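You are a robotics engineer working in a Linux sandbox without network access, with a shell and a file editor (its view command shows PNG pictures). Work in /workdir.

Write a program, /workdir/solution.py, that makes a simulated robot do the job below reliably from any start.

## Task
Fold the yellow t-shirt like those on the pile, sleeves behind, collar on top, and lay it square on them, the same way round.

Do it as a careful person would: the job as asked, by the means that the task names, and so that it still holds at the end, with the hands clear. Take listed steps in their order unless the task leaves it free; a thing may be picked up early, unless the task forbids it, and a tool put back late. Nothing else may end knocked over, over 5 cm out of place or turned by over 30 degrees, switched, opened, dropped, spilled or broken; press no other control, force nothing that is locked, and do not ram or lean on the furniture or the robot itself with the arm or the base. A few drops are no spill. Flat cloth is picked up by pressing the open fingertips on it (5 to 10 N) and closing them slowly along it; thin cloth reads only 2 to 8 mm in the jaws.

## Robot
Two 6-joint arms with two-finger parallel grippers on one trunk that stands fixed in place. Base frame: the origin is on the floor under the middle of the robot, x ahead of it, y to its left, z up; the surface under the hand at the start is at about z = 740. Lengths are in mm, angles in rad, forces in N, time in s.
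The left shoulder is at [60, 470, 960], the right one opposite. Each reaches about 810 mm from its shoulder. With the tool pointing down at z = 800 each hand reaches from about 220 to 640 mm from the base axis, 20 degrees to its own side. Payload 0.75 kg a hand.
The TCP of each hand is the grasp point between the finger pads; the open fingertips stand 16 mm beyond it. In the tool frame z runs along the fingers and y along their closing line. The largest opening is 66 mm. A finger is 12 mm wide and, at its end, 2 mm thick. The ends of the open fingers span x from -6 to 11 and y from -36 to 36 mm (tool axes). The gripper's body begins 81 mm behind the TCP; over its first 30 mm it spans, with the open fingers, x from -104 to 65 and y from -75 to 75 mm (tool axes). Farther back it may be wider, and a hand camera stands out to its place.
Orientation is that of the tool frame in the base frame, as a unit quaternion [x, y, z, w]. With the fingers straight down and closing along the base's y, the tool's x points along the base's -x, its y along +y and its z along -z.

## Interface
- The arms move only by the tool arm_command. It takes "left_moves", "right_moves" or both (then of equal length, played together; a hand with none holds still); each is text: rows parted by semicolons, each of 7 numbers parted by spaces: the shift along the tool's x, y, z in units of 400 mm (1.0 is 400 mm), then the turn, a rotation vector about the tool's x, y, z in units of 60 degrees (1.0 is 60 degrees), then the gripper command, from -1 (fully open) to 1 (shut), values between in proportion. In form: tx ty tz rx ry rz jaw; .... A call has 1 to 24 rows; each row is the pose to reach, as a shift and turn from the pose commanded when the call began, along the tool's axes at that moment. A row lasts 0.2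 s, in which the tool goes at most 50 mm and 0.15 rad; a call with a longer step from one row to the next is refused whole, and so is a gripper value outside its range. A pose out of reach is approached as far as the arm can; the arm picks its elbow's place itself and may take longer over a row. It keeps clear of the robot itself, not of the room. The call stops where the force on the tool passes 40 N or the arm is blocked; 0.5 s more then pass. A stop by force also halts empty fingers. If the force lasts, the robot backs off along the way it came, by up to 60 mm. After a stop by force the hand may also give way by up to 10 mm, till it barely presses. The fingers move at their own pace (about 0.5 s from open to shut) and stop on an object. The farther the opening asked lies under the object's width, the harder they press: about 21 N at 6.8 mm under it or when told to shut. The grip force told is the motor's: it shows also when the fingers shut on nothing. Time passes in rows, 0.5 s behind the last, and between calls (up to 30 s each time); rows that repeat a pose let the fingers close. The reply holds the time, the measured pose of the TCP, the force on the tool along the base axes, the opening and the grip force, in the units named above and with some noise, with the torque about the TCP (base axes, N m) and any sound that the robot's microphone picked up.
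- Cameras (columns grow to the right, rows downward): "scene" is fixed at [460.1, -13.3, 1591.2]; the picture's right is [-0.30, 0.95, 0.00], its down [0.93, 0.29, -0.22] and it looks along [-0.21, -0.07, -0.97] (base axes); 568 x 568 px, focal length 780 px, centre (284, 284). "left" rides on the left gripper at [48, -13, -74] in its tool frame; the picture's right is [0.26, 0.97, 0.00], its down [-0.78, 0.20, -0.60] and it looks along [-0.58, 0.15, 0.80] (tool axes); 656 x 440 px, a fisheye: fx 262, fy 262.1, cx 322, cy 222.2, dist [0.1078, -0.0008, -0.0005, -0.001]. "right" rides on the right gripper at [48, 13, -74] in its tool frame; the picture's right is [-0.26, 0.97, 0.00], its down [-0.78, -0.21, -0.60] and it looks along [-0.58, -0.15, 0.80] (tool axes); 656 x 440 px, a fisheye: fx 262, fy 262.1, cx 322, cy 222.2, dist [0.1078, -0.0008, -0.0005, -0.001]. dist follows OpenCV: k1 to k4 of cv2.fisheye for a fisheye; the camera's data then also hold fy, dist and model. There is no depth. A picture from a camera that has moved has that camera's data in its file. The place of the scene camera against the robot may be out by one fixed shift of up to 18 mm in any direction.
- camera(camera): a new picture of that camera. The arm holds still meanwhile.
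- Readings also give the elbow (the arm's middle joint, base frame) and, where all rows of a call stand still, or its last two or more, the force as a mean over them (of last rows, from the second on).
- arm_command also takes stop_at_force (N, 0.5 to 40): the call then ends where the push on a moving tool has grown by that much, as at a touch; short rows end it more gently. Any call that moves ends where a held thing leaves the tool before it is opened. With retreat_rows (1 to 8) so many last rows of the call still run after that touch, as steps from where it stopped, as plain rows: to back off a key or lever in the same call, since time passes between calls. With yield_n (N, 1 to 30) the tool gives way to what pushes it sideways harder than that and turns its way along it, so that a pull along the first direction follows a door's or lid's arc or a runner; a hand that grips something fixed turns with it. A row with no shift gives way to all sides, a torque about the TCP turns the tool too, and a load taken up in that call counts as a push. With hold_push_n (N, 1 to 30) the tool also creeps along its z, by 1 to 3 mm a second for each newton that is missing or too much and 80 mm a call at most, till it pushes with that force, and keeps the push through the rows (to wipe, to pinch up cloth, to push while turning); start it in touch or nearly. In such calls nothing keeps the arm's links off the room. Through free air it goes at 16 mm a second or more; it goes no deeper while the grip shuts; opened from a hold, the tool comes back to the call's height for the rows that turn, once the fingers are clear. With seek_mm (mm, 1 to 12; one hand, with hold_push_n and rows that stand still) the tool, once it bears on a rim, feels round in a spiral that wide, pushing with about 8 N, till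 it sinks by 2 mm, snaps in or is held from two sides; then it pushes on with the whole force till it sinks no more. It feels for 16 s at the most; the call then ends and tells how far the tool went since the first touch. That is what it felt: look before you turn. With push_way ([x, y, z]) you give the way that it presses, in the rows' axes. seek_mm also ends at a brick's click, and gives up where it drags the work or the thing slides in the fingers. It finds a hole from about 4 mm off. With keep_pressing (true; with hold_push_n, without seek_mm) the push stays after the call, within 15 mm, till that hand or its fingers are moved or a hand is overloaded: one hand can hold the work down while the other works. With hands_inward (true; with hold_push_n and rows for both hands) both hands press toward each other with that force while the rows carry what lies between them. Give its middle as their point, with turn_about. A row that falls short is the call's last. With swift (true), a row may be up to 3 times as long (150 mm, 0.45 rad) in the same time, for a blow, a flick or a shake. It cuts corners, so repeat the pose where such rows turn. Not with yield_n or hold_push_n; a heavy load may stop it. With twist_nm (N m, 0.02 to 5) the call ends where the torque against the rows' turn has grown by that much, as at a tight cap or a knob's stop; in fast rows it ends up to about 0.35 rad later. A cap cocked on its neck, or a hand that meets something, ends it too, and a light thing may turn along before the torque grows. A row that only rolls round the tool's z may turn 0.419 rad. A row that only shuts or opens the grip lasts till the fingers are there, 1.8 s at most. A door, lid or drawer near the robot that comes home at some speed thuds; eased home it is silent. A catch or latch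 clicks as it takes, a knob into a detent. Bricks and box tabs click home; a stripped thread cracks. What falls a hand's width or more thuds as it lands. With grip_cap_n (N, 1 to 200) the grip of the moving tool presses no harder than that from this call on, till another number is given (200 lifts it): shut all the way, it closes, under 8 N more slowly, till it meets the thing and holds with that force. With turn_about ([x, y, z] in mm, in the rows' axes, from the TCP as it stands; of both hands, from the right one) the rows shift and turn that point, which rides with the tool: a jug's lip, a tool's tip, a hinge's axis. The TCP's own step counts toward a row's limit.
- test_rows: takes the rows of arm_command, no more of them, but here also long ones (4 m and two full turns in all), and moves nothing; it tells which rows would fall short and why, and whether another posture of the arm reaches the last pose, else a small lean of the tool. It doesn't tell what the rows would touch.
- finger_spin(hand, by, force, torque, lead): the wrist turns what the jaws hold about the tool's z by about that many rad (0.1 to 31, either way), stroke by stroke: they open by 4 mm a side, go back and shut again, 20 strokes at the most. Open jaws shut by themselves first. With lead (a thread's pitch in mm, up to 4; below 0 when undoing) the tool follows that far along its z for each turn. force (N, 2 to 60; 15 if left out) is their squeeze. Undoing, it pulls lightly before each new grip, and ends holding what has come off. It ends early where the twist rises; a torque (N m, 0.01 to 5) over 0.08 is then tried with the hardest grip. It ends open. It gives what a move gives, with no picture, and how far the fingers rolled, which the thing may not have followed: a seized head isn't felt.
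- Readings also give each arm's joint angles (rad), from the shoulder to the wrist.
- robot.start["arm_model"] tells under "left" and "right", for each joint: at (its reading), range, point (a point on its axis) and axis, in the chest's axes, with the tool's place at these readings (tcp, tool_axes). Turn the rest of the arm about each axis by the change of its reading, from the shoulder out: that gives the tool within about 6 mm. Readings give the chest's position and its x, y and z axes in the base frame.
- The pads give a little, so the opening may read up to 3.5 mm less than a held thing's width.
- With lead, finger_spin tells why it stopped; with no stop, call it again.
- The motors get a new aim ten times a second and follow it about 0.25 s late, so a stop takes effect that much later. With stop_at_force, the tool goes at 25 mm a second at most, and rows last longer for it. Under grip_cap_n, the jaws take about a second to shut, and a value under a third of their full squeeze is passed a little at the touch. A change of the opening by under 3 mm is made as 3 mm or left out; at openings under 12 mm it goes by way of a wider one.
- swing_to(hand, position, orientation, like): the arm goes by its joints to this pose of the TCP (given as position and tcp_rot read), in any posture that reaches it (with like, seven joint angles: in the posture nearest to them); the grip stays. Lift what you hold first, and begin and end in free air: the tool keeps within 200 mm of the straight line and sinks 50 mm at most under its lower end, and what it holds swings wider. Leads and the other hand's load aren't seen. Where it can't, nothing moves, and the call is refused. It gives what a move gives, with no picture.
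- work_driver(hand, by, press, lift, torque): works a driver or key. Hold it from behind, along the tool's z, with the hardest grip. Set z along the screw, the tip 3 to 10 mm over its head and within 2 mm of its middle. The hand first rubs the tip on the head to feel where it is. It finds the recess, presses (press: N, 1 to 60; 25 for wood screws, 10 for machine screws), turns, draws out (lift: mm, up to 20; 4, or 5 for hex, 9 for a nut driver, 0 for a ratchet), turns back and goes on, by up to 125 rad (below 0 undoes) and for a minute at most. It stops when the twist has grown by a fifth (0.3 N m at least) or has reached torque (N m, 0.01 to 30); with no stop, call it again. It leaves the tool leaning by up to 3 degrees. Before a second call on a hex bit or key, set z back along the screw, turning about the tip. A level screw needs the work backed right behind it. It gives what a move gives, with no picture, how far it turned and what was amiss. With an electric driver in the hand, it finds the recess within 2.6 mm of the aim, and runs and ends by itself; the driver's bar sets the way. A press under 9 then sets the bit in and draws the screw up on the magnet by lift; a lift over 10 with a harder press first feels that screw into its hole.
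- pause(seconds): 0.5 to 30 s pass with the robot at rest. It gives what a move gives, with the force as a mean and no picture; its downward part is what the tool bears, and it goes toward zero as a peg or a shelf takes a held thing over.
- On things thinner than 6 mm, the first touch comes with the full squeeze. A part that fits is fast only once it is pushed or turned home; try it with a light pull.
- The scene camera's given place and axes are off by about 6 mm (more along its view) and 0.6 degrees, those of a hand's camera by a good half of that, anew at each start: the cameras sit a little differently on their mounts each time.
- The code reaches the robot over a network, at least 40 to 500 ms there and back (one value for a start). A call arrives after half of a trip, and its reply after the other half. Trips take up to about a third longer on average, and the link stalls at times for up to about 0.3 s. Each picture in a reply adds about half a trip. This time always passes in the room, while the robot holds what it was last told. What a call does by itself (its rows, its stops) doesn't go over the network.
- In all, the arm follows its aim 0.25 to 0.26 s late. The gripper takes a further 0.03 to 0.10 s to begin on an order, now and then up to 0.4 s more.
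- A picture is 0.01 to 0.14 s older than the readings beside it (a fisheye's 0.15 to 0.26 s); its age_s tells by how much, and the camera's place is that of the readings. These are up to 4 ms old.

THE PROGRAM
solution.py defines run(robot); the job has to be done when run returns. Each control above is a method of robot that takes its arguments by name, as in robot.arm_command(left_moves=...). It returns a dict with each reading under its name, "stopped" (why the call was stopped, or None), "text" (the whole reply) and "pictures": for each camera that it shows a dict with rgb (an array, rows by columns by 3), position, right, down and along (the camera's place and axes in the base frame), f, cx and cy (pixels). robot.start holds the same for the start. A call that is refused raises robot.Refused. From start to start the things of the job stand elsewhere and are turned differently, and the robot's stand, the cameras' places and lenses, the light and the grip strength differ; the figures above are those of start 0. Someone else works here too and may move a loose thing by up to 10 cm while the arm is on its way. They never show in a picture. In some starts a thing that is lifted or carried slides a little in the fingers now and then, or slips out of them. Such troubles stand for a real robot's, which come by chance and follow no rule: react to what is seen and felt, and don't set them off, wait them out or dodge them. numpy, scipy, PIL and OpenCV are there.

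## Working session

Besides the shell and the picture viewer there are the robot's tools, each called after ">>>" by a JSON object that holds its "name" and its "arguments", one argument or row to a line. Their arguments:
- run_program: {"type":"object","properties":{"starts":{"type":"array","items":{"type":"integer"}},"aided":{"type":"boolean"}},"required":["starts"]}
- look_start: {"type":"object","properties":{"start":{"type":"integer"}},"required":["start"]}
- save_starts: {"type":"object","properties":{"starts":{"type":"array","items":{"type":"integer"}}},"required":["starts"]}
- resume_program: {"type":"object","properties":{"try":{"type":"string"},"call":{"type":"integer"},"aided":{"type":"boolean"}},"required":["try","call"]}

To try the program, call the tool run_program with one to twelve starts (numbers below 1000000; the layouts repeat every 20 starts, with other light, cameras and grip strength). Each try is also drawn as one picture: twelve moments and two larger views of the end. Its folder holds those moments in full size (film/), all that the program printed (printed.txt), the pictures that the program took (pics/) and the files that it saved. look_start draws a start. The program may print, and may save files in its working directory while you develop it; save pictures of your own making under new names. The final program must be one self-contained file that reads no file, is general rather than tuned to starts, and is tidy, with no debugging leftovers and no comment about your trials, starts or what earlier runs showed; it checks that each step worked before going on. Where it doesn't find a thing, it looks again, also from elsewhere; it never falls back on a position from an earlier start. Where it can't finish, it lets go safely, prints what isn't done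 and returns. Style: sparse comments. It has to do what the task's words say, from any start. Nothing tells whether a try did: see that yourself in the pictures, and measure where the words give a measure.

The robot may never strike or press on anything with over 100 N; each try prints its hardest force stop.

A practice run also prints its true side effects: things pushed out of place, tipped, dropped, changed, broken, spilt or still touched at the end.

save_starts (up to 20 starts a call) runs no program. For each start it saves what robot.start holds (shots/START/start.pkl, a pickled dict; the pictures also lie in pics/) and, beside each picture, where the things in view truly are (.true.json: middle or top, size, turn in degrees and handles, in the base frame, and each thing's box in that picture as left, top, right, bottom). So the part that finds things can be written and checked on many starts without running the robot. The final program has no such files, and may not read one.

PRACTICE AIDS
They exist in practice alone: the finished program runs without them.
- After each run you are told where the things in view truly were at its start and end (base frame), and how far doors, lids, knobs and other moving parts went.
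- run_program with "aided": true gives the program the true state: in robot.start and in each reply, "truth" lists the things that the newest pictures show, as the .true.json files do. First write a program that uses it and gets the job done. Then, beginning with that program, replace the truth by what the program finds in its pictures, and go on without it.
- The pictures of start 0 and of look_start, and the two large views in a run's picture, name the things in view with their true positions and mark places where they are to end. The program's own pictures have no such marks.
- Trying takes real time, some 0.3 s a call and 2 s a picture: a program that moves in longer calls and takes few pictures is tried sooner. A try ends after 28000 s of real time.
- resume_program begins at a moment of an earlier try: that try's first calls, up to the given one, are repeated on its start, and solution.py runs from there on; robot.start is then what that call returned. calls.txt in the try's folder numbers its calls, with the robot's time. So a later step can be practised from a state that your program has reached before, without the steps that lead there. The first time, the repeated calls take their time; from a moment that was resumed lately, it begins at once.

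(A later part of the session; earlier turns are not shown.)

>>> {"name": "run_program", "arguments": {
  "starts": [80,81,82,83,84,85,86,87,88,89,90,91],
  "aided": true
}}

```text
start 80: the program ran to its end; ended at 488 s after 257 calls; force stops 0; side effects: none; picture: runs/057_start80/film.png
truly, at the start (base frame, mm): yellow t-shirt middle [479.0, -2.0, 775.0], its own corners (two of the hem, then the upper outer ends) [[399.0, -7.0, 742.0], [472.0, 20.0, 741.0], [508.0, -98.0, 741.0], [410.0, 63.0, 743.0]], the middle of its top edge [578.0, -42.0, 742.0], 17% lying open; folded yellow t-shirt middle [491.0, -426.0, 771.0], turned -102.0 degrees; folded yellow t-shirt middle [501.0, -429.0, 750.0], turned -105.0 degrees
truly, at the end (base frame, mm): yellow t-shirt middle [426.0, 169.0, 747.0], its own corners (two of the hem, then the upper outer ends) [[627.0, 202.0, 742.0], [401.0, -37.0, 742.0], [333.0, 17.0, 750.0], [557.0, 311.0, 741.0]], the middle of its top edge [496.0, 84.0, 747.0], 52% lying open; folded yellow t-shirt middle [491.0, -426.0, 771.0], turned -102.0 degrees
Trouble: the shirt is not halved evenly
Trouble: late
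Not done: the shirt does not lie neatly folded on the pile.

start 81: the program ran to its end; ended at 428 s after 188 calls; force stops 0; side effects: none; picture: runs/057_start81/film.png
truly, at the start (base frame, mm): yellow t-shirt middle [465.0, -5.0, 775.0], its own corners (two of the hem, then the upper outer ends) [[389.0, -34.0, 742.0], [452.0, 14.0, 741.0], [520.0, -89.0, 741.0], [380.0, 37.0, 743.0]], the middle of its top edge [571.0, -15.0, 742.0], 17% lying open
truly, at the end (base frame, mm): yellow t-shirt middle [533.0, 97.0, 746.0], its own corners (two of the hem, then the upper outer ends) [[474.0, 42.0, 742.0], [682.0, -170.0, 751.0], [334.0, -55.0, 742.0], [558.0, 290.0, 762.0]], the middle of its top edge [392.0, 220.0, 742.0], 64% lying open; folded yellow t-shirt middle [398.0, -517.0, 771.0], turned -108.0 degrees; folded yellow t-shirt middle [407.0, -516.0, 750.0], turned -111.0 degrees
Trouble: the shirt is not halved evenly
Trouble: late
Not done: the shirt does not lie neatly folded on the pile.

start 82: the program ran to its end; ended at 494 s after 254 calls; force stops 1, the hardest at 40 N; side effects: none; picture: runs/057_start82/film.png
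truly, at the start (base frame, mm): yellow t-shirt middle [393.0, -12.0, 775.0], its own corners (two of the hem, then the upper outer ends) [[313.0, -20.0, 742.0], [385.0, 9.0, 741.0], [424.0, -108.0, 741.0], [323.0, 51.0, 743.0]], the middle of its top edge [492.0, -51.0, 742.0], 17% lying open; folded yellow t-shirt middle [426.0, -337.0, 771.0], turned -100.0 degrees; folded yellow t-shirt middle [435.0, -341.0, 750.0], turned -103.0 degrees
truly, at the end (base frame, mm): yellow t-shirt middle [412.0, -338.0, 793.0], its own corners (two of the hem, then the upper outer ends) [[470.0, -356.0, 783.0], [513.0, -441.0, 789.0], [470.0, -309.0, 796.0], [409.0, -376.0, 782.0]], the middle of its top edge [539.0, -362.0, 786.0], 28% lying open
Trouble: the shirt does not lie neatly on the pile
Trouble: late
Not done: the shirt does not lie neatly folded on the pile.

start 83: the program ran to its end; ended at 600 s after 315 calls; force stops 0; side effects: none; picture: runs/057_start83/film.png
truly, at the start (base frame, mm): yellow t-shirt middle [466.0, 107.0, 775.0], its own corners (two of the hem, then the upper outer ends) [[388.0, 126.0, 742.0], [466.0, 130.0, 741.0], [464.0, 7.0, 741.0], [421.0, 190.0, 743.0]], the middle of its top edge [548.0, 38.0, 742.0], 17% lying open; folded yellow t-shirt middle [399.0, -302.0, 771.0], turned -104.0 degrees; folded yellow t-shirt middle [409.0, -303.0, 750.0], turned -107.0 degrees
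truly, at the end (base frame, mm): yellow t-shirt middle [409.0, -302.0, 797.0], its own corners (two of the hem, then the upper outer ends) [[513.0, -279.0, 786.0], [503.0, -393.0, 783.0], [436.0, -375.0, 798.0], [417.0, -313.0, 782.0]], the middle of its top edge [538.0, -316.0, 788.0], 28% lying open; folded yellow t-shirt middle [417.0, -300.0, 771.0], turned -101.0 degrees; folded yellow t-shirt middle [423.0, -303.0, 750.0], turned -103.0 degrees
Done: the shirt lies folded on the pile.

start 84: the program ran to its end; ended at 356 s after 194 calls; force stops 0; side effects: none; picture: runs/057_start84/film.png
truly, at the start (base frame, mm): yellow t-shirt middle [544.0, 57.0, 775.0], its own corners (two of the hem, then the upper outer ends) [[467.0, 81.0, 742.0], [545.0, 80.0, 741.0], [535.0, -43.0, 741.0], [504.0, 142.0, 743.0]], the middle of its top edge [621.0, -17.0, 742.0], 17% lying open; folded yellow t-shirt middle [466.0, -347.0, 771.0], turned -94.0 degrees; folded yellow t-shirt middle [475.0, -347.0, 750.0], turned -96.0 degrees
truly, at the end (base frame, mm): yellow t-shirt middle [459.0, -349.0, 794.0], its own corners (two of the hem, then the upper outer ends) [[588.0, -331.0, 776.0], [556.0, -366.0, 783.0], [487.0, -438.0, 808.0], [467.0, -378.0, 787.0]], the middle of its top edge [573.0, -360.0, 796.0], 29% lying open; folded yellow t-shirt middle [464.0, -335.0, 771.0], turned -99.0 degrees; folded yellow t-shirt middle [464.0, -343.0, 750.0], turned -100.0 degrees
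Done: the shirt lies folded on the pile.

start 85: the program ran to its end; ended at 548 s after 257 calls; force stops 0; side effects: none; picture: runs/057_start85/film.png
truly, at the start (base frame, mm): yellow t-shirt middle [447.0, 14.0, 775.0], its own corners (two of the hem, then the upper outer ends) [[366.0, 9.0, 742.0], [439.0, 36.0, 741.0], [474.0, -82.0, 741.0], [378.0, 80.0, 743.0]], the middle of its top edge [545.0, -27.0, 742.0], 17% lying open; folded yellow t-shirt middle [479.0, -408.0, 771.0], turned -99.0 degrees; folded yellow t-shirt middle [489.0, -412.0, 750.0], turned -102.0 degrees
truly, at the end (base frame, mm): yellow t-shirt middle [429.0, 180.0, 747.0], its own corners (two of the hem, then the upper outer ends) [[638.0, 213.0, 742.0], [421.0, 11.0, 742.0], [323.0, 36.0, 741.0], [569.0, 300.0, 749.0]], the middle of its top edge [495.0, 84.0, 747.0], 52% lying open; folded yellow t-shirt middle [479.0, -408.0, 771.0], turned -99.0 degrees
Trouble: the shirt is not halved evenly
Trouble: late
Not done: the shirt does not lie neatly folded on the pile.

start 86: the program ran to its end; ended at 433 s after 240 calls; force stops 2, the hardest at 40 N; side effects: none; picture: runs/057_start86/film.png
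truly, at the start (base frame, mm): yellow t-shirt middle [463.0, 68.0, 775.0], its own corners (two of the hem, then the upper outer ends) [[389.0, 100.0, 742.0], [466.0, 90.0, 741.0], [444.0, -31.0, 741.0], [431.0, 157.0, 743.0]], the middle of its top edge [532.0, -14.0, 742.0], 17% lying open; folded yellow t-shirt middle [417.0, -376.0, 771.0], turned -101.0 degrees; folded yellow t-shirt middle [427.0, -379.0, 750.0], turned -104.0 degrees
truly, at the end (base frame, mm): yellow t-shirt middle [402.0, -368.0, 795.0], its own corners (two of the hem, then the upper outer ends) [[514.0, -372.0, 783.0], [468.0, -404.0, 791.0], [421.0, -328.0, 797.0], [409.0, -398.0, 782.0]], the middle of its top edge [516.0, -406.0, 791.0], 28% lying open; folded yellow t-shirt middle [415.0, -371.0, 771.0], turned -104.0 degrees; folded yellow t-shirt middle [417.0, -372.0, 750.0], turned -108.0 degrees
Done: the shirt lies folded on the pile.

start 87: the program ran to its end; ended at 424 s after 189 calls; force stops 0; side effects: none; picture: runs/057_start87/film.png
truly, at the start (base frame, mm): yellow t-shirt middle [430.0, -3.0, 775.0], its own corners (two of the hem, then the upper outer ends) [[350.0, -15.0, 742.0], [421.0, 18.0, 741.0], [465.0, -97.0, 741.0], [356.0, 56.0, 743.0]], the middle of its top edge [531.0, -36.0, 742.0], 17% lying open
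truly, at the end (base frame, mm): yellow t-shirt middle [502.0, 65.0, 746.0], its own corners (two of the hem, then the upper outer ends) [[645.0, -211.0, 756.0], [416.0, -12.0, 755.0], [561.0, 312.0, 754.0], [314.0, -82.0, 743.0]], the middle of its top edge [370.0, 191.0, 742.0], 64% lying open; folded yellow t-shirt middle [391.0, -498.0, 771.0], turned -81.0 degrees; folded yellow t-shirt middle [402.0, -486.0, 750.0], turned -84.0 degrees
Trouble: late
Not done: the shirt does not lie neatly folded on the pile.

start 88: the program ran to its end; ended at 430 s after 218 calls; force stops 0; side effects: none; picture: runs/057_start88/film.png
truly, at the start (base frame, mm): yellow t-shirt middle [528.0, 79.0, 775.0], its own corners (two of the hem, then the upper outer ends) [[450.0, 98.0, 742.0], [528.0, 103.0, 741.0], [527.0, -21.0, 741.0], [482.0, 162.0, 743.0]], the middle of its top edge [610.0, 12.0, 742.0], 17% lying open; folded yellow t-shirt middle [498.0, -317.0, 771.0], turned -96.0 degrees; folded yellow t-shirt middle [508.0, -319.0, 750.0], turned -98.0 degrees
truly, at the end (base frame, mm): yellow t-shirt middle [537.0, 107.0, 750.0], its own corners (two of the hem, then the upper outer ends) [[652.0, -162.0, 745.0], [404.0, -76.0, 742.0], [364.0, 240.0, 749.0], [446.0, 103.0, 742.0]], the middle of its top edge [560.0, 338.0, 756.0], 52% lying open
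Trouble: the shirt is not halved evenly
Trouble: late
Not done: the shirt does not lie neatly folded on the pile.

start 89: the program ran to its end; ended at 496 s after 265 calls; force stops 0; side effects: none; picture: runs/057_start89/film.png
truly, at the start (base frame, mm): yellow t-shirt middle [482.0, 53.0, 775.0], its own corners (two of the hem, then the upper outer ends) [[402.0, 61.0, 742.0], [479.0, 76.0, 741.0], [494.0, -47.0, 741.0], [425.0, 128.0, 743.0]], the middle of its top edge [572.0, -4.0, 742.0], 17% lying open
truly, at the end (base frame, mm): yellow t-shirt middle [500.0, -379.0, 794.0], its own corners (two of the hem, then the upper outer ends) [[564.0, -416.0, 784.0], [594.0, -499.0, 777.0], [512.0, -482.0, 790.0], [500.0, -399.0, 782.0]], the middle of its top edge [619.0, -418.0, 789.0], 29% lying open; folded yellow t-shirt middle [515.0, -374.0, 771.0], turned -109.0 degrees
Trouble: stopped in row 1 (right hand): the held thing left the tool; the commanded pose is now the measured one
Done: the shirt lies folded on the pile.

start 90: the program ran to its end; ended at 486 s after 256 calls; force stops 0; side effects: none; picture: runs/057_start90/film.png
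truly, at the start (base frame, mm): yellow t-shirt middle [401.0, -36.0, 775.0], its own corners (two of the hem, then the upper outer ends) [[323.0, -14.0, 742.0], [401.0, -13.0, 741.0], [395.0, -136.0, 741.0], [358.0, 48.0, 743.0]], the middle of its top edge [480.0, -107.0, 742.0], 17% lying open; folded yellow t-shirt middle [469.0, -354.0, 771.0], turned -71.0 degrees; folded yellow t-shirt middle [478.0, -341.0, 750.0], turned -74.0 degrees
truly, at the end (base frame, mm): yellow t-shirt middle [460.0, -357.0, 793.0], its own corners (two of the hem, then the upper outer ends) [[553.0, -289.0, 783.0], [560.0, -337.0, 783.0], [459.0, -317.0, 794.0], [476.0, -373.0, 782.0]], the middle of its top edge [575.0, -321.0, 788.0], 29% lying open; folded yellow t-shirt middle [470.0, -347.0, 771.0], turned -76.0 degrees; folded yellow t-shirt middle [473.0, -340.0, 750.0], turned -79.0 degrees
Done: the shirt lies folded on the pile.

start 91: the program ran to its end; ended at 496 s after 234 calls; force stops 0; side effects: none; picture: runs/057_start91/film.png
truly, at the start (base frame, mm): yellow t-shirt middle [450.0, 88.0, 775.0], its own corners (two of the hem, then the upper outer ends) [[371.0, 105.0, 742.0], [449.0, 111.0, 741.0], [451.0, -12.0, 741.0], [402.0, 169.0, 743.0]], the middle of its top edge [533.0, 22.0, 742.0], 17% lying open; folded yellow t-shirt middle [415.0, -292.0, 771.0], turned -92.0 degrees; folded yellow t-shirt middle [424.0, -291.0, 750.0], turned -95.0 degrees
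truly, at the end (base frame, mm): yellow t-shirt middle [523.0, 53.0, 746.0], its own corners (two of the hem, then the upper outer ends) [[516.0, -3.0, 742.0], [657.0, -227.0, 744.0], [326.0, -80.0, 742.0], [625.0, 316.0, 760.0]], the middle of its top edge [390.0, 182.0, 742.0], 64% lying open
Trouble: stopped in row 1 (right hand): the held thing left the tool; the commanded pose is now the measured one
Trouble: late
Not done: the shirt does not lie neatly folded on the pile.
```

```bash
cd /workdir && for s in 80 81 82 83 84 85 86 87 88 89 90 91; do echo "== $s"; grep -E "TRY|half\?|TROUBLE|FAULT" runs/057_start$s/log.txt | cut -c1-190; done
```

```text
== 80
TRY 0 A 194.0 -145.0 197.0 158.0 203.0 -20.0 0.49 771.0 2.9 2.9
TRY 1 B 211.0 -150.0 204.0 160.0 204.0 -20.0 0.5 771.0 2.9 2.9
TRY 2 D 226.0 -182.0 215.0 150.0 203.0 -20.0 0.51 775.0 2.9 2.9
TRY 3 C 226.0 -183.0 217.0 152.0 202.0 -21.0 0.51 766.0 2.9 2.9
TRY 4 A 229.0 -180.0 213.0 159.0 202.0 -19.0 0.51 770.0 2.6 2.9
TRY 5 B 222.0 -171.0 214.0 158.0 205.0 -19.0 0.5 771.0 2.6 2.9
   half? -48 skew 2.4 back [-145. -149. -154. -156. -156.] lengths [254. 258. 258. 254. 248.] hem 36 sides [[166.0, 185.0, 176.0], [193.0, 228.0, 196.0]] fault 7
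TROUBLE the shirt is not halved evenly
TROUBLE late
== 81
TRY 0 D 168.0 -155.0 161.0 142.0 217.0 2.0 0.45 782.0 3.5 3.5
TRY 1 A 170.0 -157.0 194.0 140.0 220.0 1.0 0.46 775.0 3.5 3.5
TRY 2 B 175.0 -162.0 201.0 141.0 220.0 1.0 0.47 774.0 3.5 3.5
TRY 3 C 180.0 -167.0 200.0 144.0 220.0 1.0 0.47 773.0 3.5 3.5
TRY 4 A 183.0 -165.0 194.0 151.0 221.0 7.0 0.48 774.0 3.5 3.5
TRY 5 D 182.0 -166.0 190.0 153.0 223.0 6.0 0.47 774.0 3.5 3.5
   half? -46 skew -3.2 back [-158. -163. -163. -162. -160.] lengths [224. 251. 241. 247. 226.] hem 8 sides [[172.0, 194.0, 200.0], [211.0, 220.0, 183.0]] fault 1
TROUBLE the shirt is not halved evenly
TROUBLE late
== 82
TRY 0 A 207.0 -128.0 178.0 176.0 216.0 -13.0 0.47 771.0 3.1 2.9
TRY 1 B 210.0 -148.0 188.0 171.0 217.0 -16.0 0.48 767.0 2.9 2.9
TRY 2 D 219.0 -150.0 188.0 175.0 217.0 -13.0 0.49 767.0 2.9 2.9
TRY 3 C 208.0 -152.0 184.0 161.0 219.0 -16.0 0.49 769.0 2.9 2.9
TRY 4 A 221.0 -146.0 174.0 170.0 216.0 -10.0 0.49 768.0 2.9 2.9
TRY 5 B 211.0 -137.0 181.0 167.0 221.0 -12.0 0.49 767.0 2.8 2.9
   half? -47 skew 4.1 back [-152. -157. -164. -165. -167.] lengths [233. 241. 243. 254. 236.] hem 10 sides [[179.0, 214.0, 176.0], [183.0, 228.0, 209.0]] fault -0
   half? -47 skew 3.8 back [-151. -159. -163. -166. -167.] lengths [233. 243. 243. 254. 236.] hem 11 sides [[177.0, 212.0, 178.0], [183.0, 228.0, 203.0]] fault -0
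   FAULT 7
TROUBLE the shirt does not lie neatly on the pile
TROUBLE late
== 83
TRY 0 C 191.0 -155.0 172.0 131.0 206.0 -6.0 0.45 789.0 4.3 4.0
TRY 1 A 199.0 -133.0 174.0 146.0 210.0 1.0 0.44 779.0 4.3 4.0
TRY 2 B 194.0 -136.0 182.0 142.0 208.0 -5.0 0.45 779.0 4.0 4.0
TRY 3 D 204.0 -134.0 182.0 146.0 211.0 -2.0 0.45 778.0 4.0 4.0
TRY 4 A 206.0 -139.0 189.0 143.0 212.0 -5.0 0.45 776.0 4.0 4.0
TRY 5 C 204.0 -132.0 189.0 150.0 213.0 -4.0 0.45 773.0 2.2 4.0
   half? -46 skew -0.3 back [-150. -153. -156. -156. -157.] lengths [224. 238. 243. 249. 230.] hem 18 sides [[154.0, 176.0, 171.0], [178.0, 213.0, 206.0]] fault -1
   half? -46 skew 0.0 back [-150. -155. -158. -158. -159.] lengths [226. 241. 245. 251. 232.] hem 18 sides [[154.0, 178.0, 171.0], [180.0, 213.0, 205.0]] fault -1
   FAULT 0
   FAULT 11
== 84
TRY 0 A 191.0 -166.0 218.0 128.0 211.0 -11.0 0.46 777.0 2.9 4.3
TRY 1 B 207.0 -185.0 222.0 130.0 211.0 -12.0 0.47 776.0 2.7 4.3
TRY 2 D 204.0 -184.0 221.0 130.0 211.0 -14.0 0.47 775.0 2.7 4.3
TRY 3 C 205.0 -190.0 223.0 131.0 211.0 -12.0 0.47 778.0 2.7 4.2
TRY 4 A 205.0 -190.0 221.0 136.0 213.0 -12.0 0.47 775.0 2.7 4.2
TRY 5 B 206.0 -189.0 225.0 136.0 212.0 -12.0 0.48 776.0 2.6 4.2
   half? -47 skew -1.9 back [-151. -155. -155. -155. -154.] lengths [245. 250. 247. 243. 239.] hem 23 sides [[168.0, 177.0, 179.0], [188.0, 221.0, 178.0]] fault -4
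   half? -47 skew -2.0 back [-151. -155. -156. -156. -154.] lengths [245. 249. 250. 246. 239.] hem 24 sides [[166.0, 176.0, 180.0], [187.0, 218.0, 182.0]] fault -4
   FAULT 0
   FAULT 4
== 85
TRY 0 B 191.0 -119.0 216.0 157.0 205.0 -29.0 0.48 780.0 2.9 3.2
TRY 1 A 193.0 -118.0 217.0 157.0 205.0 -28.0 0.49 783.0 2.9 3.2
TRY 2 D 197.0 -134.0 220.0 158.0 206.0 -29.0 0.49 777.0 2.6 3.5
TRY 3 C 205.0 -131.0 219.0 162.0 204.0 -30.0 0.49 777.0 2.6 3.5
TRY 4 A 205.0 -127.0 215.0 162.0 205.0 -27.0 0.5 778.0 2.6 3.5
TRY 5 B 206.0 -130.0 216.0 167.0 205.0 -26.0 0.5 778.0 2.6 3.5
   half? -50 skew 4.1 back [-139. -147. -151. -156. -155.] lengths [249. 258. 255. 251. 244.] hem 36 sides [[169.0, 200.0, 165.0], [193.0, 225.0, 192.0]] fault 6
TROUBLE the shirt is not halved evenly
TROUBLE late
== 86
TRY 0 B 154.0 -140.0 221.0 157.0 213.0 -3.0 0.47 778.0 3.0 3.0
TRY 1 A 195.0 -160.0 219.0 162.0 213.0 -0.0 0.49 773.0 3.0 3.0
TRY 2 D 199.0 -176.0 219.0 164.0 213.0 -0.0 0.49 770.0 3.0 3.0
TRY 3 C 208.0 -172.0 221.0 166.0 213.0 -3.0 0.49 769.0 3.0 3.2
TRY 4 A 208.0 -167.0 219.0 166.0 214.0 -0.0 0.5 767.0 3.0 3.2
TRY 5 B 209.0 -165.0 219.0 169.0 215.0 2.0 0.5 767.0 3.0 3.2
   half? -46 skew -0.8 back [-154. -157. -158. -159. -160.] lengths [249. 254. 252. 249. 245.] hem 25 sides [[169.0, 193.0, 192.0], [201.0, 224.0, 172.0]] fault -0
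   half? -46 skew -0.5 back [-154. -157. -160. -161. -160.] lengths [247. 254. 254. 249. 243.] hem 24 sides [[170.0, 194.0, 189.0], [202.0, 224.0, 173.0]] fault -0
   FAULT 0
   FAULT 0
== 87
TROUBLE late
== 88
TRY 0 C 129.0 -129.0 144.0 129.0 224.0 -2.0 0.46 772.0 4.0 2.4
TRY 1 A 154.0 -138.0 150.0 133.0 228.0 2.0 0.46 772.0 4.1 2.4
TRY 2 B 153.0 -144.0 161.0 124.0 228.0 -3.0 0.47 771.0 3.9 2.4
TRY 3 D 158.0 -135.0 166.0 140.0 228.0 -1.0 0.47 771.0 3.9 2.4
TRY 4 A 165.0 -135.0 168.0 142.0 226.0 1.0 0.47 768.0 3.9 2.4
TRY 5 C 161.0 -133.0 147.0 134.0 226.0 4.0 0.47 769.0 2.7 2.4
   half? -46 skew -0.2 back [-169. -179. -182. -183. -175.] lengths [236. 264. 262. 270. 245.] hem 11 sides [[166.0, 196.0, 174.0], [189.0, 204.0, 179.0]] fault 16
TROUBLE the shirt is not halved evenly
TROUBLE late
== 89
TROUBLE stopped in row 1 (right hand): the held thing left the tool; the commanded pose is now the measured one
TRY 0 D 230.0 -149.0 171.0 158.0 216.0 -14.0 0.47 774.0 2.9 3.1
TRY 1 A 232.0 -149.0 181.0 159.0 217.0 -12.0 0.47 776.0 2.9 3.1
TRY 2 B 226.0 -150.0 186.0 157.0 219.0 -12.0 0.47 775.0 2.7 3.1
TRY 3 C 228.0 -148.0 176.0 160.0 217.0 -12.0 0.47 772.0 2.5 3.1
TRY 4 A 231.0 -150.0 176.0 165.0 219.0 -10.0 0.48 770.0 2.5 3.1
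TRY 5 D 232.0 -150.0 184.0 165.0 220.0 -11.0 0.47 769.0 2.5 3.0
   half? -45 skew 4.1 back [-140. -148. -150. -154. -156.] lengths [230. 234. 230. 239. 226.] hem 12 sides [[157.0, 181.0, 162.0], [183.0, 225.0, 208.0]] fault -2
   half? -46 skew 3.7 back [-139. -148. -149. -153. -156.] lengths [230. 236. 228. 236. 224.] hem 10 sides [[158.0, 179.0, 168.0], [184.0, 229.0, 204.0]] fault -1
   FAULT 0
   FAULT 0
== 90
TRY 0 B 180.0 -189.0 204.0 132.0 206.0 -8.0 0.47 773.0 3.4 4.0
TRY 1 A 199.0 -172.0 209.0 141.0 207.0 -3.0 0.48 770.0 3.1 4.0
TRY 2 D 200.0 -179.0 209.0 142.0 207.0 -3.0 0.48 770.0 3.1 4.0
TRY 3 C 201.0 -184.0 211.0 146.0 206.0 -5.0 0.48 769.0 3.1 4.0
TRY 4 A 201.0 -173.0 209.0 148.0 207.0 -2.0 0.49 767.0 3.1 4.0
TRY 5 B 198.0 -156.0 209.0 149.0 209.0 -1.0 0.48 770.0 3.1 4.0
   half? -46 skew -2.2 back [-155. -158. -159. -160. -155.] lengths [247. 247. 247. 247. 235.] hem 20 sides [[165.0, 193.0, 188.0], [190.0, 209.0, 174.0]] fault -7
   half? -46 skew -1.8 back [-155. -156. -159. -160. -156.] lengths [245. 245. 247. 245. 236.] hem 20 sides [[166.0, 194.0, 189.0], [192.0, 210.0, 173.0]] fault -7
   FAULT 0
   FAULT 0
== 91
TROUBLE stopped in row 1 (right hand): the held thing left the tool; the commanded pose is now the measured one
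TROUBLE late
```

```bash
cd /workdir && cat src/f_hands.py src/g_pile.py
```

```text
# ---------------------------------------------------------------- handling cloth

SIGHTS = [((380, 330, 1215), 90, 20), ((300, 380, 1235), 70, 15), ((430, 300, 1135), 90, 15), ((450, 430, 1035), 90, 0), ((450, 430, 1035), 0, 0),
          ((350, 250, 920), 0, 0), ((550, 200, 920), 30, 20), ((450, 200, 985), 30, 10), ((300, 200, 1135), 30, 10), ((260, 300, 1235), 0, 10)]
TRAILS = {'left': vec((335, -100, 1325), (380, 60, 1200), (420, 250, 1050), (455, 435, 930)),
          'right': vec((290, 135, 1325), (505, -45, 1195), (640, -155, 1030), (745, -240, 930))}
CHEST = 255.0
LAYERS = 4.5


def pinchable(h, xy):
    return xy[0] > CHEST and grip_pose(h, at(xy, TABLE)) is not None


def outermost(h, mask, tips, origin, by):
    """A point this far inside the cloth from the tip farthest from origin that the hand can pinch, or None."""
    spots = (inside(mask, tip, by) for tip in tips[np.argsort(-norm(tips - origin))])
    return next((spot for spot in spots if pinchable(h, spot)), None)


def drawn_in(h, spot, most):
    """The spot, or the nearest one toward the hand's shoulder that it can pinch, or None."""
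    spots = (spot - back * polar(heading(h, spot)) for back in np.arange(0.0, most + 1, 6.0))
    return next((spot for spot in spots if pinchable(h, spot)), None)


def within_reach(h, tip):
    p = tip - TIP * at(polar(heading(h, tip)), 0.0)
    return tip[0] >= CHEST - 25 and norm(leaned(h, p, aim(heading(h, tip)))[0] - p) < 1.0


class Hands(Arms):
    def __init__(self, robot):
        super().__init__(robot)
        self.facing = {}

    def calibrate(self):
        views = []
        for (x, y, z), yaw, tilt in SIGHTS:
            self.must({h: (vec(x, y * SIDE[h], z), aim(-yaw * SIDE[h], tilt), SHUT) for h in HANDS}, rest=1)
            views += [self.view(h) for h in HANDS]
        self.error, self.edges, miss = calibrate(views)
        log('edges', self.edges.round(), np.degrees(np.percentile(miss, [50, 90])).round(2), len(miss))  #dev

    def survey(self, right=-130.0, left=300.0):
        """Pictures of the table from the free hands, which stand at these y."""
        y, views = {'left': left, 'right': right}, []
        hands = [h for h in HANDS if h not in self.facing]
        for x, z, tilt in (({'left': 270, 'right': 250}, {'left': 1190, 'right': 1150}, -3), (dict.fromkeys(HANDS, 270), dict.fromkeys(HANDS, 1235), 22)):
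            self.must({h: (vec(x[h], y[h], z[h]), aim(0, tilt), SHUT) for h in hands}, step=49, rest=1)
            views += [self.view(h) for h in hands]
        return views

    def rise(self, h):
        """Lift a hand that was left low down."""
        x, y, z = self.wish[h][0]
        if z < TABLE + 120:
            self.must({h: (vec(max(x, CHEST), y, TABLE + 150),)})

    def together(self, way, **options):
        self.must({h: [point[h] for point in way] for h in way[0]}, **options)

    def pinch(self, spots, opening=34.0, level=TABLE, thick=()):
        """spots: for each hand a place and the bearing that the pinched ridge should have (or None, or an orientation).

        thick: the hands that should catch more than the top layer.
        """
        ways, tips, give, jaw = {}, {}, {}, jaw_for(opening)
        mark(*[xy for xy, _ in spots.values() if xy is not None])  #dev
        for h, (xy, facing) in spots.items():
            r = facing if isinstance(facing, Rot) else grip_pose(h, at(xy, level), facing)
            if r is None:
                raise Trouble('a place on the cloth is out of reach')
            # The soft joints give more, and let the tips creep outward, the farther the arm reaches.
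            give[h] = (norm(xy - shoulder(h)[:2]) / 500) ** 1.4
            tips[h] = at(xy - 8 * polar(heading(h, xy)), level)
            ways[h] = [(tips[h] + 130 * UP, r, jaw), (tips[h] + 30 * UP,)]
        for h in HANDS:
            if h not in spots and h not in self.facing:
                ways[h] = [(vec(280, 440 * SIDE[h], 1190), aim(0, 10)), ()]
        self.must(ways)
        self.facing.update({h: bearing(self.wish[h][1].apply((0, 1, 0))) - 90 for h in spots})
        hands, more, tries = list(spots), 0.0, 4 if thick else 2

        def pressed(h, depth):
            return tips[h] - depth * UP - at(0.15 * max(depth, 0) * polar(heading(h, tips[h])), 0.0)

        while hands and tries:
            done = self.go({h: [(pressed(h, depth), None, jaw) for depth in (-16, -5, 4 * give[h], 8 * give[h], 11 * give[h] + min(more, 0))] for h in hands}, rest=1)
            if done:
                say(self, 'down')  #dev
                force = {h: max(self.now[h + '_contact_force'][2], 0.7 * norm(self.now[h + '_contact_force'])) for h in hands}
                deeper = {h: np.clip(min(16 - force[h], 9) * give[h], -3.0, 14.0) + more + 3 * (h in thick) for h in hands}
                done = self.go({h: [(pressed(h, 11 * give[h] + deeper[h] * part - ease * min(give[h], 1)), None, jaw + (SHUT - jaw) * share) for part, ease, share in
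                                    ((0.5, 0, 0), (1, 0, 0), (1, -1.5, 0), (1, -3, 0.35), (1, -1.5, 0.7), (1, 0, 1), (1, 1.5, 1), (1, 3, 1))] for h in hands})
                say(self, 'pinched')  #dev
            hands = [h for h in hands if not done or self.width(h) < (LAYERS if h in thick else 1.7)]
            more, tries = 4.0 if done else -5.0, tries - 1
            if hands and tries:
                self.must({h: [(tips[h] + up * UP, None, jaw_for(max(14, self.width(h)))) for up in (2, 2, 30)] + [(None, None, jaw)] for h in hands})
                tips.update({h: tips[h] + 5 * unit(tips[OTHER[h]] - tips[h]) for h in thick})
        self.check_hold()

    def check_hold(self):
        if not all(self.holds(h) for h in self.facing):
            raise Trouble('the fingers hold nothing')

    def release(self, hands, opening=24.0):
        self.must({h: [(self.wish[h][0] + dz * UP, None, jaw_for(opening)) for dz in (0, 2, 40, 130)] for h in hands})
        for h in hands:
            self.facing.pop(h, None)

    def let_go(self):
        """Put down whatever is held, in the middle of the table, and bring both hands to rest."""
        keeper = next((h for h in self.facing if self.holds(h)), None)
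        for h in sorted(HANDS, key=lambda h: h == keeper):
            if h == keeper:
                high, low = vec(420, 80, 1290), vec(420, 80 + 60 * SIDE[h], TABLE + 90)
                self.go({h: [(at(self.wish[h][0], 1100), aim(-45 * SIDE[h], 10)), (high,), (low,)]})
            x, y, z = self.wish[h][0]
            self.go({h: [(None, None, jaw_for(45 if h == keeper else 24)), (), (vec(x, y, max(z + 40, TABLE + 220)),)]})
            self.rest(h, vec(300, 400 * SIDE[h], 1150), aim(0, 10))
        self.facing = {}

    def span(self):
        return norm(self.tip('left') - self.tip('right'))

    def trail(self, h, lead=None):
        """Let the cloth hang free from one hand, then draw it out over the table, with what lay at the bearing lead in front."""
        top, *way = TRAILS[h]
        facing = -45.0 * SIDE[h] if lead is None else self.facing[h] + bearing(way[-1] - top) - lead
        self.facing[h] = np.clip(wrap(facing + 35 * SIDE[h]), -115, 115) - 35 * SIDE[h]
        self.must({h: [((self.wish[h][0] + top) / 2 + 80 * UP, aim(self.facing[h])), (top,)]}, rest=2)
        say(self, 'hangs')  #dev
        self.check_hold()
        self.must({h: [(point,) for point in way]})
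        self.check_hold()

    def lay(self, end, angle, toward, depth, span=None):
        """Hang the cloth between both hands and draw it flat toward the robot (-1) or away from it (1).

        The right hand ends at end, the left one at the bearing angle from it. Without span, the hands part till the cloth is taut.
        """
        turn = wrap(angle - bearing(self.tip('left') - self.tip('right')))
        r = {h: aim(np.clip(wrap(self.facing[h] + turn + 45 * SIDE[h]), -100, 100) - 45 * SIDE[h]) for h in HANDS}

        def place(h, back, up, span):
            return at(end - back * toward * polar(angle - 90) + (h == 'left') * span * polar(angle), TABLE + up)

        def pair(back, up, span):
            return {h: (place(h, min(back, room[h], min(room.values()) + 60), up, span), r[h]) for h in HANDS}

        slack, top, full = min(self.span(), span or 520.0), depth + 35, depth + 50
        room = {h: next((back for back in np.arange(full, 200, -5.0) if within_reach(h, place(h, back, top, span or 560.0))), 200.0) for h in HANDS}
        hang = pair(full, top, slack)
        self.together([{h: (self.wish[h][0] + 70 * UP,) for h in HANDS},
                       {h: (at((self.wish[h][0] + hang[h][0]) / 2, TABLE + 0.85 * depth), r[h]) for h in HANDS}, hang])
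        if span is None:
            span, pull = slack, 0.0
            while span < 560 and pull < 13:
                span += 30
                self.must(pair(full, top, span))
                pull = (self.lag('left') - self.lag('right'))[:2] @ polar(angle)
                log('   span', round(span), 'lag', round(pull), self.width('left'), self.width('right'))  #dev
            span -= 1.5 * max(pull, 0.0)
        low = min(top, room['right'] + 5)
        down = [pair(full, top, span)] * 3 + [pair(full, low, span), pair(full - 110, low - 110, span)]
        # A flap that stays up in the first hanging is left lying by the second lift.
        first = down + [pair(100, 85, span)] * 2 + down[:2:-1] if toward < 0 else []
        self.together(first + down + [pair(40, 24, span), pair(12, 12, span), pair(0, 8, span - 18)])
        say(self, f'laid {span:.0f} room {list(room.values())}')  #dev
        self.check_hold()
        self.release(HANDS)


# ---------------------------------------------------------------- the pile

PILE_HALF = vec(122.0, 107.0)
PILE_TOP = TABLE + 41
SQUARE = vec((1, 1), (1, -1), (-1, -1), (-1, 1))


class Pile(Pose):
    """Its middle and the bearing of its collar. Its sides are numbered by the quarter turns from that to their inward normal."""

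    def corners(self, margin=0.0):
        return np.array([self.place(*corner) for corner in SQUARE * (PILE_HALF + margin)])

    def solid(self):
        return np.array([at(corner, z) for corner in self.corners(14.0) for z in (TABLE, PILE_TOP + 4)])

    def beside(self, side, offset, gap):
        return Pose(self.place(8.0, 0.0), self.angle + 90 * side).place(-PILE_HALF[side % 2] - gap, offset)

    def pushed(self, side, offset, slant, length):
        """Where a push on a side leaves the pile; it turns by how far the push passes its middle."""
        turn = -np.degrees((offset + PILE_HALF[side % 2] * slant) * length / 98.0 ** 2)
        chord = length * np.sinc(turn / 360)
        return Pile(Pose(self.middle, self.angle + 90 * side + turn / 2).place(chord, chord * slant), self.angle + turn)


def find_pile(views):
    mask, printed = from_above(views, PILE_TOP - 10)
    for part in blobs(mask, 30000):
        middle, angle, length, width = rectangle(part)
        if 208 < length < 250 and 190 < width < 235 and part.sum() * CELL ** 2 > 0.88 * length * width and (part & printed).sum() > 80:
            # The print lies toward the end away from the collar.
            collar = bearing(middle - GRID[part & printed].mean(0))
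            return fit_pile(mask, Pile(middle, collar + wrap(angle - collar, 90.0)))[0]
    return None


def fit_pile(mask, guess):
    """The pile near guess whose edges follow the mask's rim best, and the share of them that does."""
    field, edge = Field(mask, CORNER, CELL), along(SQUARE * (PILE_HALF - (9, 3)), 8.0)
    edge = edge[(np.abs(edge) < PILE_HALF - 30).any(1)]

    def misses(x):
        return field(x[:2] + edge @ frame(x[2]))

    fits = [optimize.least_squares(misses, vec(*guess.place(*shift), guess.angle + turn), loss='cauchy', f_scale=5.0, x_scale=(2, 2, 1))
            for shift in (vec(0, 0), *(30 * SQUARE)) for turn in (-15, 0, 15)]
    best = min(fits, key=lambda fit: fit.cost)
    return Pile(best.x[:2], guess.angle + wrap(best.x[2] - guess.angle, 90.0)), (np.abs(best.fun) < 12).mean()


def push_cost(pile, push, edges, shirt):
    """What speaks against a push, in mm. shirt: gives the distance from the shirt."""
    side, offset, slant, length = push
    cost = 14 + 0.03 * length + 20 * slant ** 2 + 0.3 * over(np.abs(offset + 115 * slant), 50)
    for share in (0.0, 0.5, 1.0):
        lies = pile.pushed(side, offset, slant, share * length)
        tips = lies.beside(side, offset, 6 if share == 0.5 else 32)
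        arm, (x, y) = tips - shoulder('right')[:2], lies.middle.T
        reach = 590 + 45 * over((arm * polar(lies.angle + 90 * side)).sum(-1) / norm(arm), 0)
        cost += 3 * (over(norm(arm), reach) + over(210, norm(arm)) + over(CHEST, tips[:, 0]) + over(45, shirt(tips)))
        if share:
            cost += 3 * (over(max(edges[0] + 125, 385), x) + over(x, 505) + over(edges[3] + 125, y))
            cost += sum(over(20, shirt(lies.place(*p))) for p in along(SQUARE * PILE_HALF, 76.34))
    return np.where(length > 0, cost, 0.0)


def plan_push(pile, wrong, edges, shirt, rng):
    """The first of up to three pushes after which the pile lies least wrong, by a random search."""
    n = 12000
    low, high = vec(-55, -0.35, -200)[:, None], vec(55, 0.35, 380)[:, None]
    sides, numbers = rng.integers(4, size=(3, n)), rng.uniform(low, high, (3, 3, n))
    for spread in (0.2, 0.15, 0.1, 0.07, 0.04, 0.02, 0.01):
        lies, cost, lengths = pile, 0.0, np.maximum(numbers[:, 2], vec(15, 0, 0)[:, None])
        pushes = [(sides[k], *numbers[k, :2], lengths[k]) for k in range(3)]
        for push in pushes:
            cost = cost + push_cost(lies, push, edges, shirt)
            lies = lies.pushed(*push)
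        cost += wrong(lies) + over(40, lengths[0]) * lengths[1:].any(0)
        best = np.argsort(cost)[:n // 30]
        sides, numbers = (np.tile(a[..., best], 30) for a in (sides, numbers))
        numbers[..., len(best):] += spread * (high - low) * rng.normal(size=(3, 3, n - len(best)))
        numbers = np.clip(numbers, low, high)
    log('   plan', [np.round([v[best[0]] for v in p], 2).tolist() for p in pushes if p[3][best[0]]], round(cost[best[0]]))  #dev
    return [values[best[0]] for values in pushes[0]]


def push_way(pile, side, offset, slant, length):
    """The way of the right hand's open fingertips for a push."""
    steps = [(0, 36, 150), (0, 32, 5), *((share, 6, 7) for share in np.linspace(0, 1, 7)), (1, 26, 12), (1, 34, 150)]
    lies = [pile.pushed(side, offset, slant, share * length) for share, _, _ in steps]
    points = [(at(lie.beside(side, offset, gap), TABLE + up), lie.angle + 90 * side) for lie, (_, gap, up) in zip(lies, steps)]
    back = abs(wrap(points[5][1] - heading('right', points[5][0]))) > 90
    for lean in (14, 8, 2, -4):
        way = [(p, aim(angle + 180, -lean) if back else aim(angle, lean), OPEN) for p, angle in points]
        if all(reaches('right', p - r.apply(TIP * UP), r.apply(UP)) and p[0] - 230 * r.apply(UP)[0] > 212 for p, r, _ in way[1:-1]):
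            break
    return way


class Table(Hands):
    """Keeps track of the pile, and slides it."""

    def __init__(self, robot):
        super().__init__(robot)
        self.pile = self.home = None
        self.pushed = self.loaded = False

    def find_pile(self):
        for y in (-300, -130, -480, 0):
            self.note_pile(find_pile(self.survey(y)))
            if self.pile:
                log('pile', self.pile.middle.round(), round(self.pile.angle))  #dev
                return
        raise Trouble('the pile is not to be seen')

    def note_pile(self, pile):
        """Until the robot has pushed it, the pile belongs wherever it is found."""
        self.pile = pile
        if not self.pushed:
            self.home = pile

    def follow_pile(self, views):
        pile = find_pile(views)
        if pile and 30 < norm(pile.middle - self.pile.middle) < 160:
            log('PILE MOVED', pile.middle.round(), round(pile.angle))  #dev
            self.note_pile(pile)

    def see_pile(self, expected):
        """Measure the pile from above it (with the shirt on it, the outline of both); returns the pictures."""
        for y in (min(expected.middle[1] - 30, -130), expected.middle[1] + 100):
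            views = self.survey(y)
            mask, _ = from_above(views, PILE_TOP + (10 if self.loaded else -10))
            pile, fit = fit_pile(mask, expected)
            record(self, 'pile', views, mask, PILE_TOP - 10 + 20 * self.loaded)  #dev
            mark(pile.corners())  #dev
            say(self, f'pile {pile.middle.round()} {pile.angle:.0f} fit {fit:.2f} expected {expected.middle.round()} {expected.angle:.0f}')  #dev
            say_pile(self)  #dev
            pile = pile if fit > 0.5 else find_pile(views)
            if pile:
                self.note_pile(pile)
                return views
        raise Trouble('the pile is not to be seen')

    def slide_pile(self, wrong, shirt=None):
        """Push the pile until wrong(pile), in mm, is small, keeping clear of the mask shirt."""
        gap = (lambda pts: 999.0) if shirt is None else Field(shirt, CORNER, CELL)
        for attempt in range(8):
            if wrong(self.pile) < 14 + attempt:
                return
            push = plan_push(self.pile, wrong, self.edges, gap, np.random.default_rng(attempt))
            way, expected, self.pushed = push_way(self.pile, *push), self.pile, True
            if self.go({'right': way[:2]}, step=49):
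                say(self, 'low')  #dev
                expected = self.pile.pushed(*push)
                self.go({'right': way[2:]}, step=28)
            self.rise('right')
            self.see_pile(expected)
        if wrong(self.pile) > 28:
            raise Trouble('the pile does not slide to its place')

    def return_pile(self):
        self.slide_pile(lambda pile: 0.7 * np.hypot(norm(pile.middle - self.home.middle), 1.2 * wrap(pile.angle - self.home.angle)))
```

```bash
cd /workdir && cat dev.py | head -80; for s in 80 81 88; do echo "== $s"; grep -B14 -m1 "TRY 0" runs/057_start$s/log.txt | cut -c1-230; done
```

```text
import time, pickle
T0 = time.time()
KNOWN = {'arm_model', 'stopped', 'text', 'truth', 'pictures', 'clock', 'chest position', 'chest axes'} | {h + k for h in HANDS for k in ('_position', '_tcp_rot', '_contact_force', '_mean force', '_moment', '_grip_width', '_grip_force', '_joint angles', '_elbow', " joints allow a turn about the tool's z of")}
np.set_printoptions(linewidth=200, suppress=True, legacy='1.25')
RECORDS = []


def log(*a):
    with open('log.txt', 'a') as f:
        print(*a, file=f)


def note_sent(g):
    with open('sent.pkl', 'ab') as f:
        pickle.dump((g.now['clock'], {h: (p, r.as_quat()) for h, (p, r) in g.sent.items()}, dict(g.jaw)), f)


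def note_reply(g):
    odd = {k: v for k, v in g.now.items() if k not in KNOWN and v and k != 'stops so far'}
    if odd or g.now['stopped']:
        log('   ODD', str(g.now['stopped'])[:90], str(odd)[:200])
        if g.now['stopped']:
            say(g, 'stop')
            log('      joints', g.now['left_joint angles'], g.now['right_joint angles'], g.now['left_moment'], g.now['right_moment'])


def truth_of(g, name='yellow t-shirt'):
    return [t for t in g.now.get('truth', []) if t['name'] == name]


def say(g, tag=''):
    s = f"[{g.now['clock']:.1f} {time.time()-T0:.0f}s] {tag}"
    for h in HANDS:
        f = g.now.get(h + '_mean force', g.now[h + '_contact_force'])
        s += f" | {h[0]} {np.round(g.tip(h)).astype(int)} d{np.round(-g.lag(h)).astype(int)} F{np.round(f).astype(int)} w{g.width(h)}"
    log(s)
    for t in truth_of(g):
        log('     own', np.array(t['own_corners']).astype(int).tolist(), 'neck', np.array(t['neck']).astype(int).tolist(), 'open', t['lies_open'], 'top', t['top_z'])


def record(g, tag, views, mask, z=744.0, **extra):
    acc, n = np.zeros((*GRID.shape[:2], 3), np.float32), np.zeros(GRID.shape[:2], np.float32)
    for v in views:
        px = np.float32(v.pixel(np.dstack([GRID, np.full(GRID.shape[:2], z)])))
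        w = cv2.remap(np.float32(v.clear), px, None, cv2.INTER_LINEAR) / (1 + (norm(GRID - v.at[:2]) / 300) ** 8)
        acc += cv2.remap(v.rgb, px, None, cv2.INTER_LINEAR) * w[..., None]
        n += w
    RECORDS.append(dict(tag=tag, clock=g.now['clock'], mask=mask, rgb=np.uint8(acc / (n[..., None] + 1e-12)), truth=g.now.get('truth', []),
                        views=[{k: x for k, x in v.__dict__.items() if k not in ("cloth", "clear", "shown")} for v in views], error=g.error, marks=[], **extra))
    flush()


def mark(*pts):
    if RECORDS:
        RECORDS[-1]['marks'] += [np.array(p) for p in pts]
        flush()


def flush():
    with open(f'rec{len(RECORDS) - 1:03d}.pkl', 'wb') as f:
        pickle.dump(RECORDS[-1], f)


def variant():
    import os
    for k in range(99):
        try:
            os.mkdir(f'/workdir/v/claim{k}')
            return k
        except FileExistsError:
            pass


LATE = 380


def late(g):
    return g.now['clock'] > LATE
== 80
[395.7 2562s] pinched | l [575  57 747] d[12 -9 30] F[ 6 -5 14] w3.2 | r [299  70 743] d[ 4  5 17] F[ 2  3 14] w3.5
     own [[605, 287, 742], [265, 311, 748], [375, -32, 741], [697, -53, 744]] neck [427, -131, 742] open 0.83 top 765.0
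[399.6 2592s] down | l [568  61 747] d[ 9 -5 23] F[ 8 -6 15] w46.1 | r [303  71 745] d[ 4  7 19] F[ -8 -15  14] w45.8
     own [[604, 287, 742], [265, 312, 748], [376, -48, 741], [697, -41, 743]] neck [431, -145, 742] open 0.84 top 764.0
[401.8 2610s] pinched | l [571  59 747] d[12 -8 29] F[ 0  1 15] w4.6 | r [305  72 743] d[ 6  7 22] F[ -5 -13  14] w3.2
     own [[604, 289, 742], [265, 312, 748], [374, -32, 741], [696, -48, 744]] neck [424, -132, 742] open 0.83 top 765.0
[405.2 2633s] down | l [571  59 747] d[12 -8 29] F[ 2  1 14] w4.6 | r [308  69 745] d[ 3  5 19] F[ 1  0 17] w46.4
     own [[604, 289, 743], [265, 312, 748], [381, -44, 741], [698, -46, 744]] neck [438, -140, 742] open 0.83 top 764.0
[407.9 2653s] pinched | l [571  59 747] d[12 -8 29] F[ 1  0 13] w4.6 | r [310  71 743] d[ 6  7 20] F[ -5 -12  14] w2.9
     own [[604, 289, 743], [265, 312, 748], [376, -31, 741], [697, -46, 744]] neck [426, -132, 742] open 0.83 top 766.0
[411.2 2677s] down | l [571  59 747] d[12 -8 29] F[ 3 -2 15] w4.6 | r [313  69 745] d[ 3  4 19] F[ -8 -14  15] w46.1
     own [[604, 289, 743], [265, 312, 748], [379, -40, 741], [697, -46, 744]] neck [433, -137, 742] open 0.83 top 765.0
[413.4 2694s] pinched | l [571  59 747] d[12 -8 29] F[ 2 -2 15] w4.6 | r [316  72 744] d[ 6  8 22] F[ -6 -13  15] w2.9
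     own [[604, 289, 743], [265, 312, 748], [377, -30, 741], [697, -46, 744]] neck [425, -131, 742] open 0.82 top 766.0
TRY 0 A 194.0 -145.0 197.0 158.0 203.0 -20.0 0.49 771.0 2.9 2.9
== 81
   edge 0.011
   flat? -93 ring -91 across -157 175 sleeves -148 271 hem [-232. -239. -245.] top [206. 224. 209.]
[253.9 1296s] down | l [577  63 746] d[ 7 -5 22] F[-2  2 13] w46.2 | r [294  74 743] d[ 3  5 18] F[ -7 -14  12] w46.0
     own [[589, 303, 745], [277, 303, 754], [342, -39, 741], [686, -48, 747]] neck [428, -159, 742] open 0.87 top 778.0
[256.7 1321s] pinched | l [580  60 746] d[10 -8 27] F[ 3 -1 14] w3.5 | r [295  76 742] d[ 5  7 19] F[ 3  5 14] w3.5
     own [[606, 276, 745], [292, 299, 754], [342, -17, 741], [690, -47, 747]] neck [427, -141, 742] open 0.82 top 778.0
[260.9 1349s] down | l [574  61 746] d[ 8 -7 22] F[ 2 -2 10] w45.5 | r [298  73 743] d[ 2  5 18] F[-2 -4 13] w46.0
     own [[601, 280, 745], [291, 300, 753], [342, -36, 741], [687, -37, 747]] neck [432, -154, 742] open 0.84 top 778.0
[263.4 1366s] pinched | l [578  59 746] d[ 14 -10  34] F[ 6 -4 18] w3.5 | r [301  78 742] d[ 6 10 24] F[-1 -4 14] w3.8
     own [[601, 275, 745], [286, 289, 754], [340, -18, 741], [687, -46, 747]] neck [425, -141, 742] open 0.81 top 778.0
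[267.5 1394s] down | l [567  63 746] d[ 7 -6 22] F[-1  1 12] w45.8 | r [303  74 743] d[ 2  6 18] F[ -6 -11  15] w46.8
     own [[596, 275, 745], [284, 288, 753], [341, -35, 741], [683, -32, 747]] neck [431, -152, 742] open 0.82 top 777.0
[270.1 1411s] pinched | l [572  59 746] d[ 12 -10  32] F[ 4 -3 17] w7.2 | r [306  77 742] d[ 6  9 22] F[ 1  0 16] w6.5
     own [[598, 275, 745], [284, 288, 753], [339, -22, 741], [683, -38, 747]] neck [423, -145, 742] open 0.81 top 777.0
TRY 0 D 168.0 -155.0 161.0 142.0 217.0 2.0 0.45 782.0 3.5 3.5
== 88
[234.4 1463s] pinched | l [576  64 746] d[12 -6 25] F[ 7 -5 12] w4.0 | r [296  76 741] d[ 5  9 22] F[ 8 15 13] w5.3
     own [[597, 278, 745], [275, 291, 742], [353, -41, 741], [693, -50, 757]] neck [428, -138, 742] open 0.82 top 766.0
[238.0 1502s] down | l [568  66 745] d[ 9 -3 21] F[-2  3 12] w46.1 | r [296  76 741] d[ 5  9 22] F[ 6 12 14] w5.3
     own [[595, 281, 744], [275, 291, 742], [352, -41, 741], [691, -44, 757]] neck [427, -139, 742] open 0.82 top 767.0
[240.5 1525s] pinched | l [573  63 746] d[15 -7 32] F[-1  3 16] w3.3 | r [296  76 741] d[ 5  8 22] F[ 6 10 14] w5.2
     own [[601, 270, 745], [279, 291, 742], [352, -41, 741], [692, -44, 757]] neck [427, -139, 742] open 0.8 top 768.0
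[244.0 1556s] down | l [562  63 746] d[ 8 -6 21] F[ 5 -4 13] w46.4 | r [296  76 741] d[ 5  8 22] F[ 4  8 12] w5.2
     own [[598, 273, 745], [279, 291, 742], [352, -41, 741], [688, -38, 756]] neck [426, -139, 742] open 0.8 top 769.0
[246.3 1576s] pinched | l [567  62 746] d[13 -7 29] F[ 5 -3 15] w3.7 | r [296  76 741] d[ 5  8 22] F[ 4  7 14] w5.2
     own [[600, 270, 745], [279, 291, 742], [352, -41, 741], [689, -39, 757]] neck [426, -139, 742] open 0.8 top 769.0
[249.9 1609s] down | l [558  63 746] d[ 8 -7 21] F[ 4 -2 12] w45.8 | r [296  76 741] d[ 5  8 22] F[ 3  5 13] w5.1
     own [[600, 270, 744], [279, 291, 742], [352, -41, 741], [687, -35, 757]] neck [426, -139, 742] open 0.79 top 770.0
[252.1 1630s] pinched | l [564  62 745] d[15 -8 31] F[10 -6 17] w5.0 | r [296  76 741] d[ 5  8 22] F[ 2  5 12] w5.1
     own [[601, 268, 746], [279, 291, 742], [352, -41, 741], [687, -36, 757]] neck [426, -139, 742] open 0.8 top 769.0
TRY 0 C 129.0 -129.0 144.0 129.0 224.0 -2.0 0.46 772.0 4.0 2.4
```

```bash
cd /workdir && python h7.py 057 && cat h7.py | head -40
```

```text
from hstat import *
from ends import top
ims=[]
for d,k,a,b,pin,end in cases(sys.argv[1:]):
    L=open(d+'/log.txt').read().splitlines(); i=L.index(end)
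    f=[l for l in L[i:i+12] if 'half?' in l]
    ca,cb=GRID[a['mask']].mean(0),GRID[b['mask']].mean(0)
    A=top(a,ca,-90,744,half=280,s=2.0); B=top(b,cb,-45,748,half=280,s=2.0)[40:240]
    cv2.putText(A,f"{d.split('start')[-1]}:{k} f{f[0].split()[-1] if f else '?'} w{[nums(s)[-1] for s in pin.split('|')[1:3]]}",(3,15),0,0.5,(255,255,0),1)
    ims.append(np.vstack([A,B]))
recs.sheet(ims,7)
```

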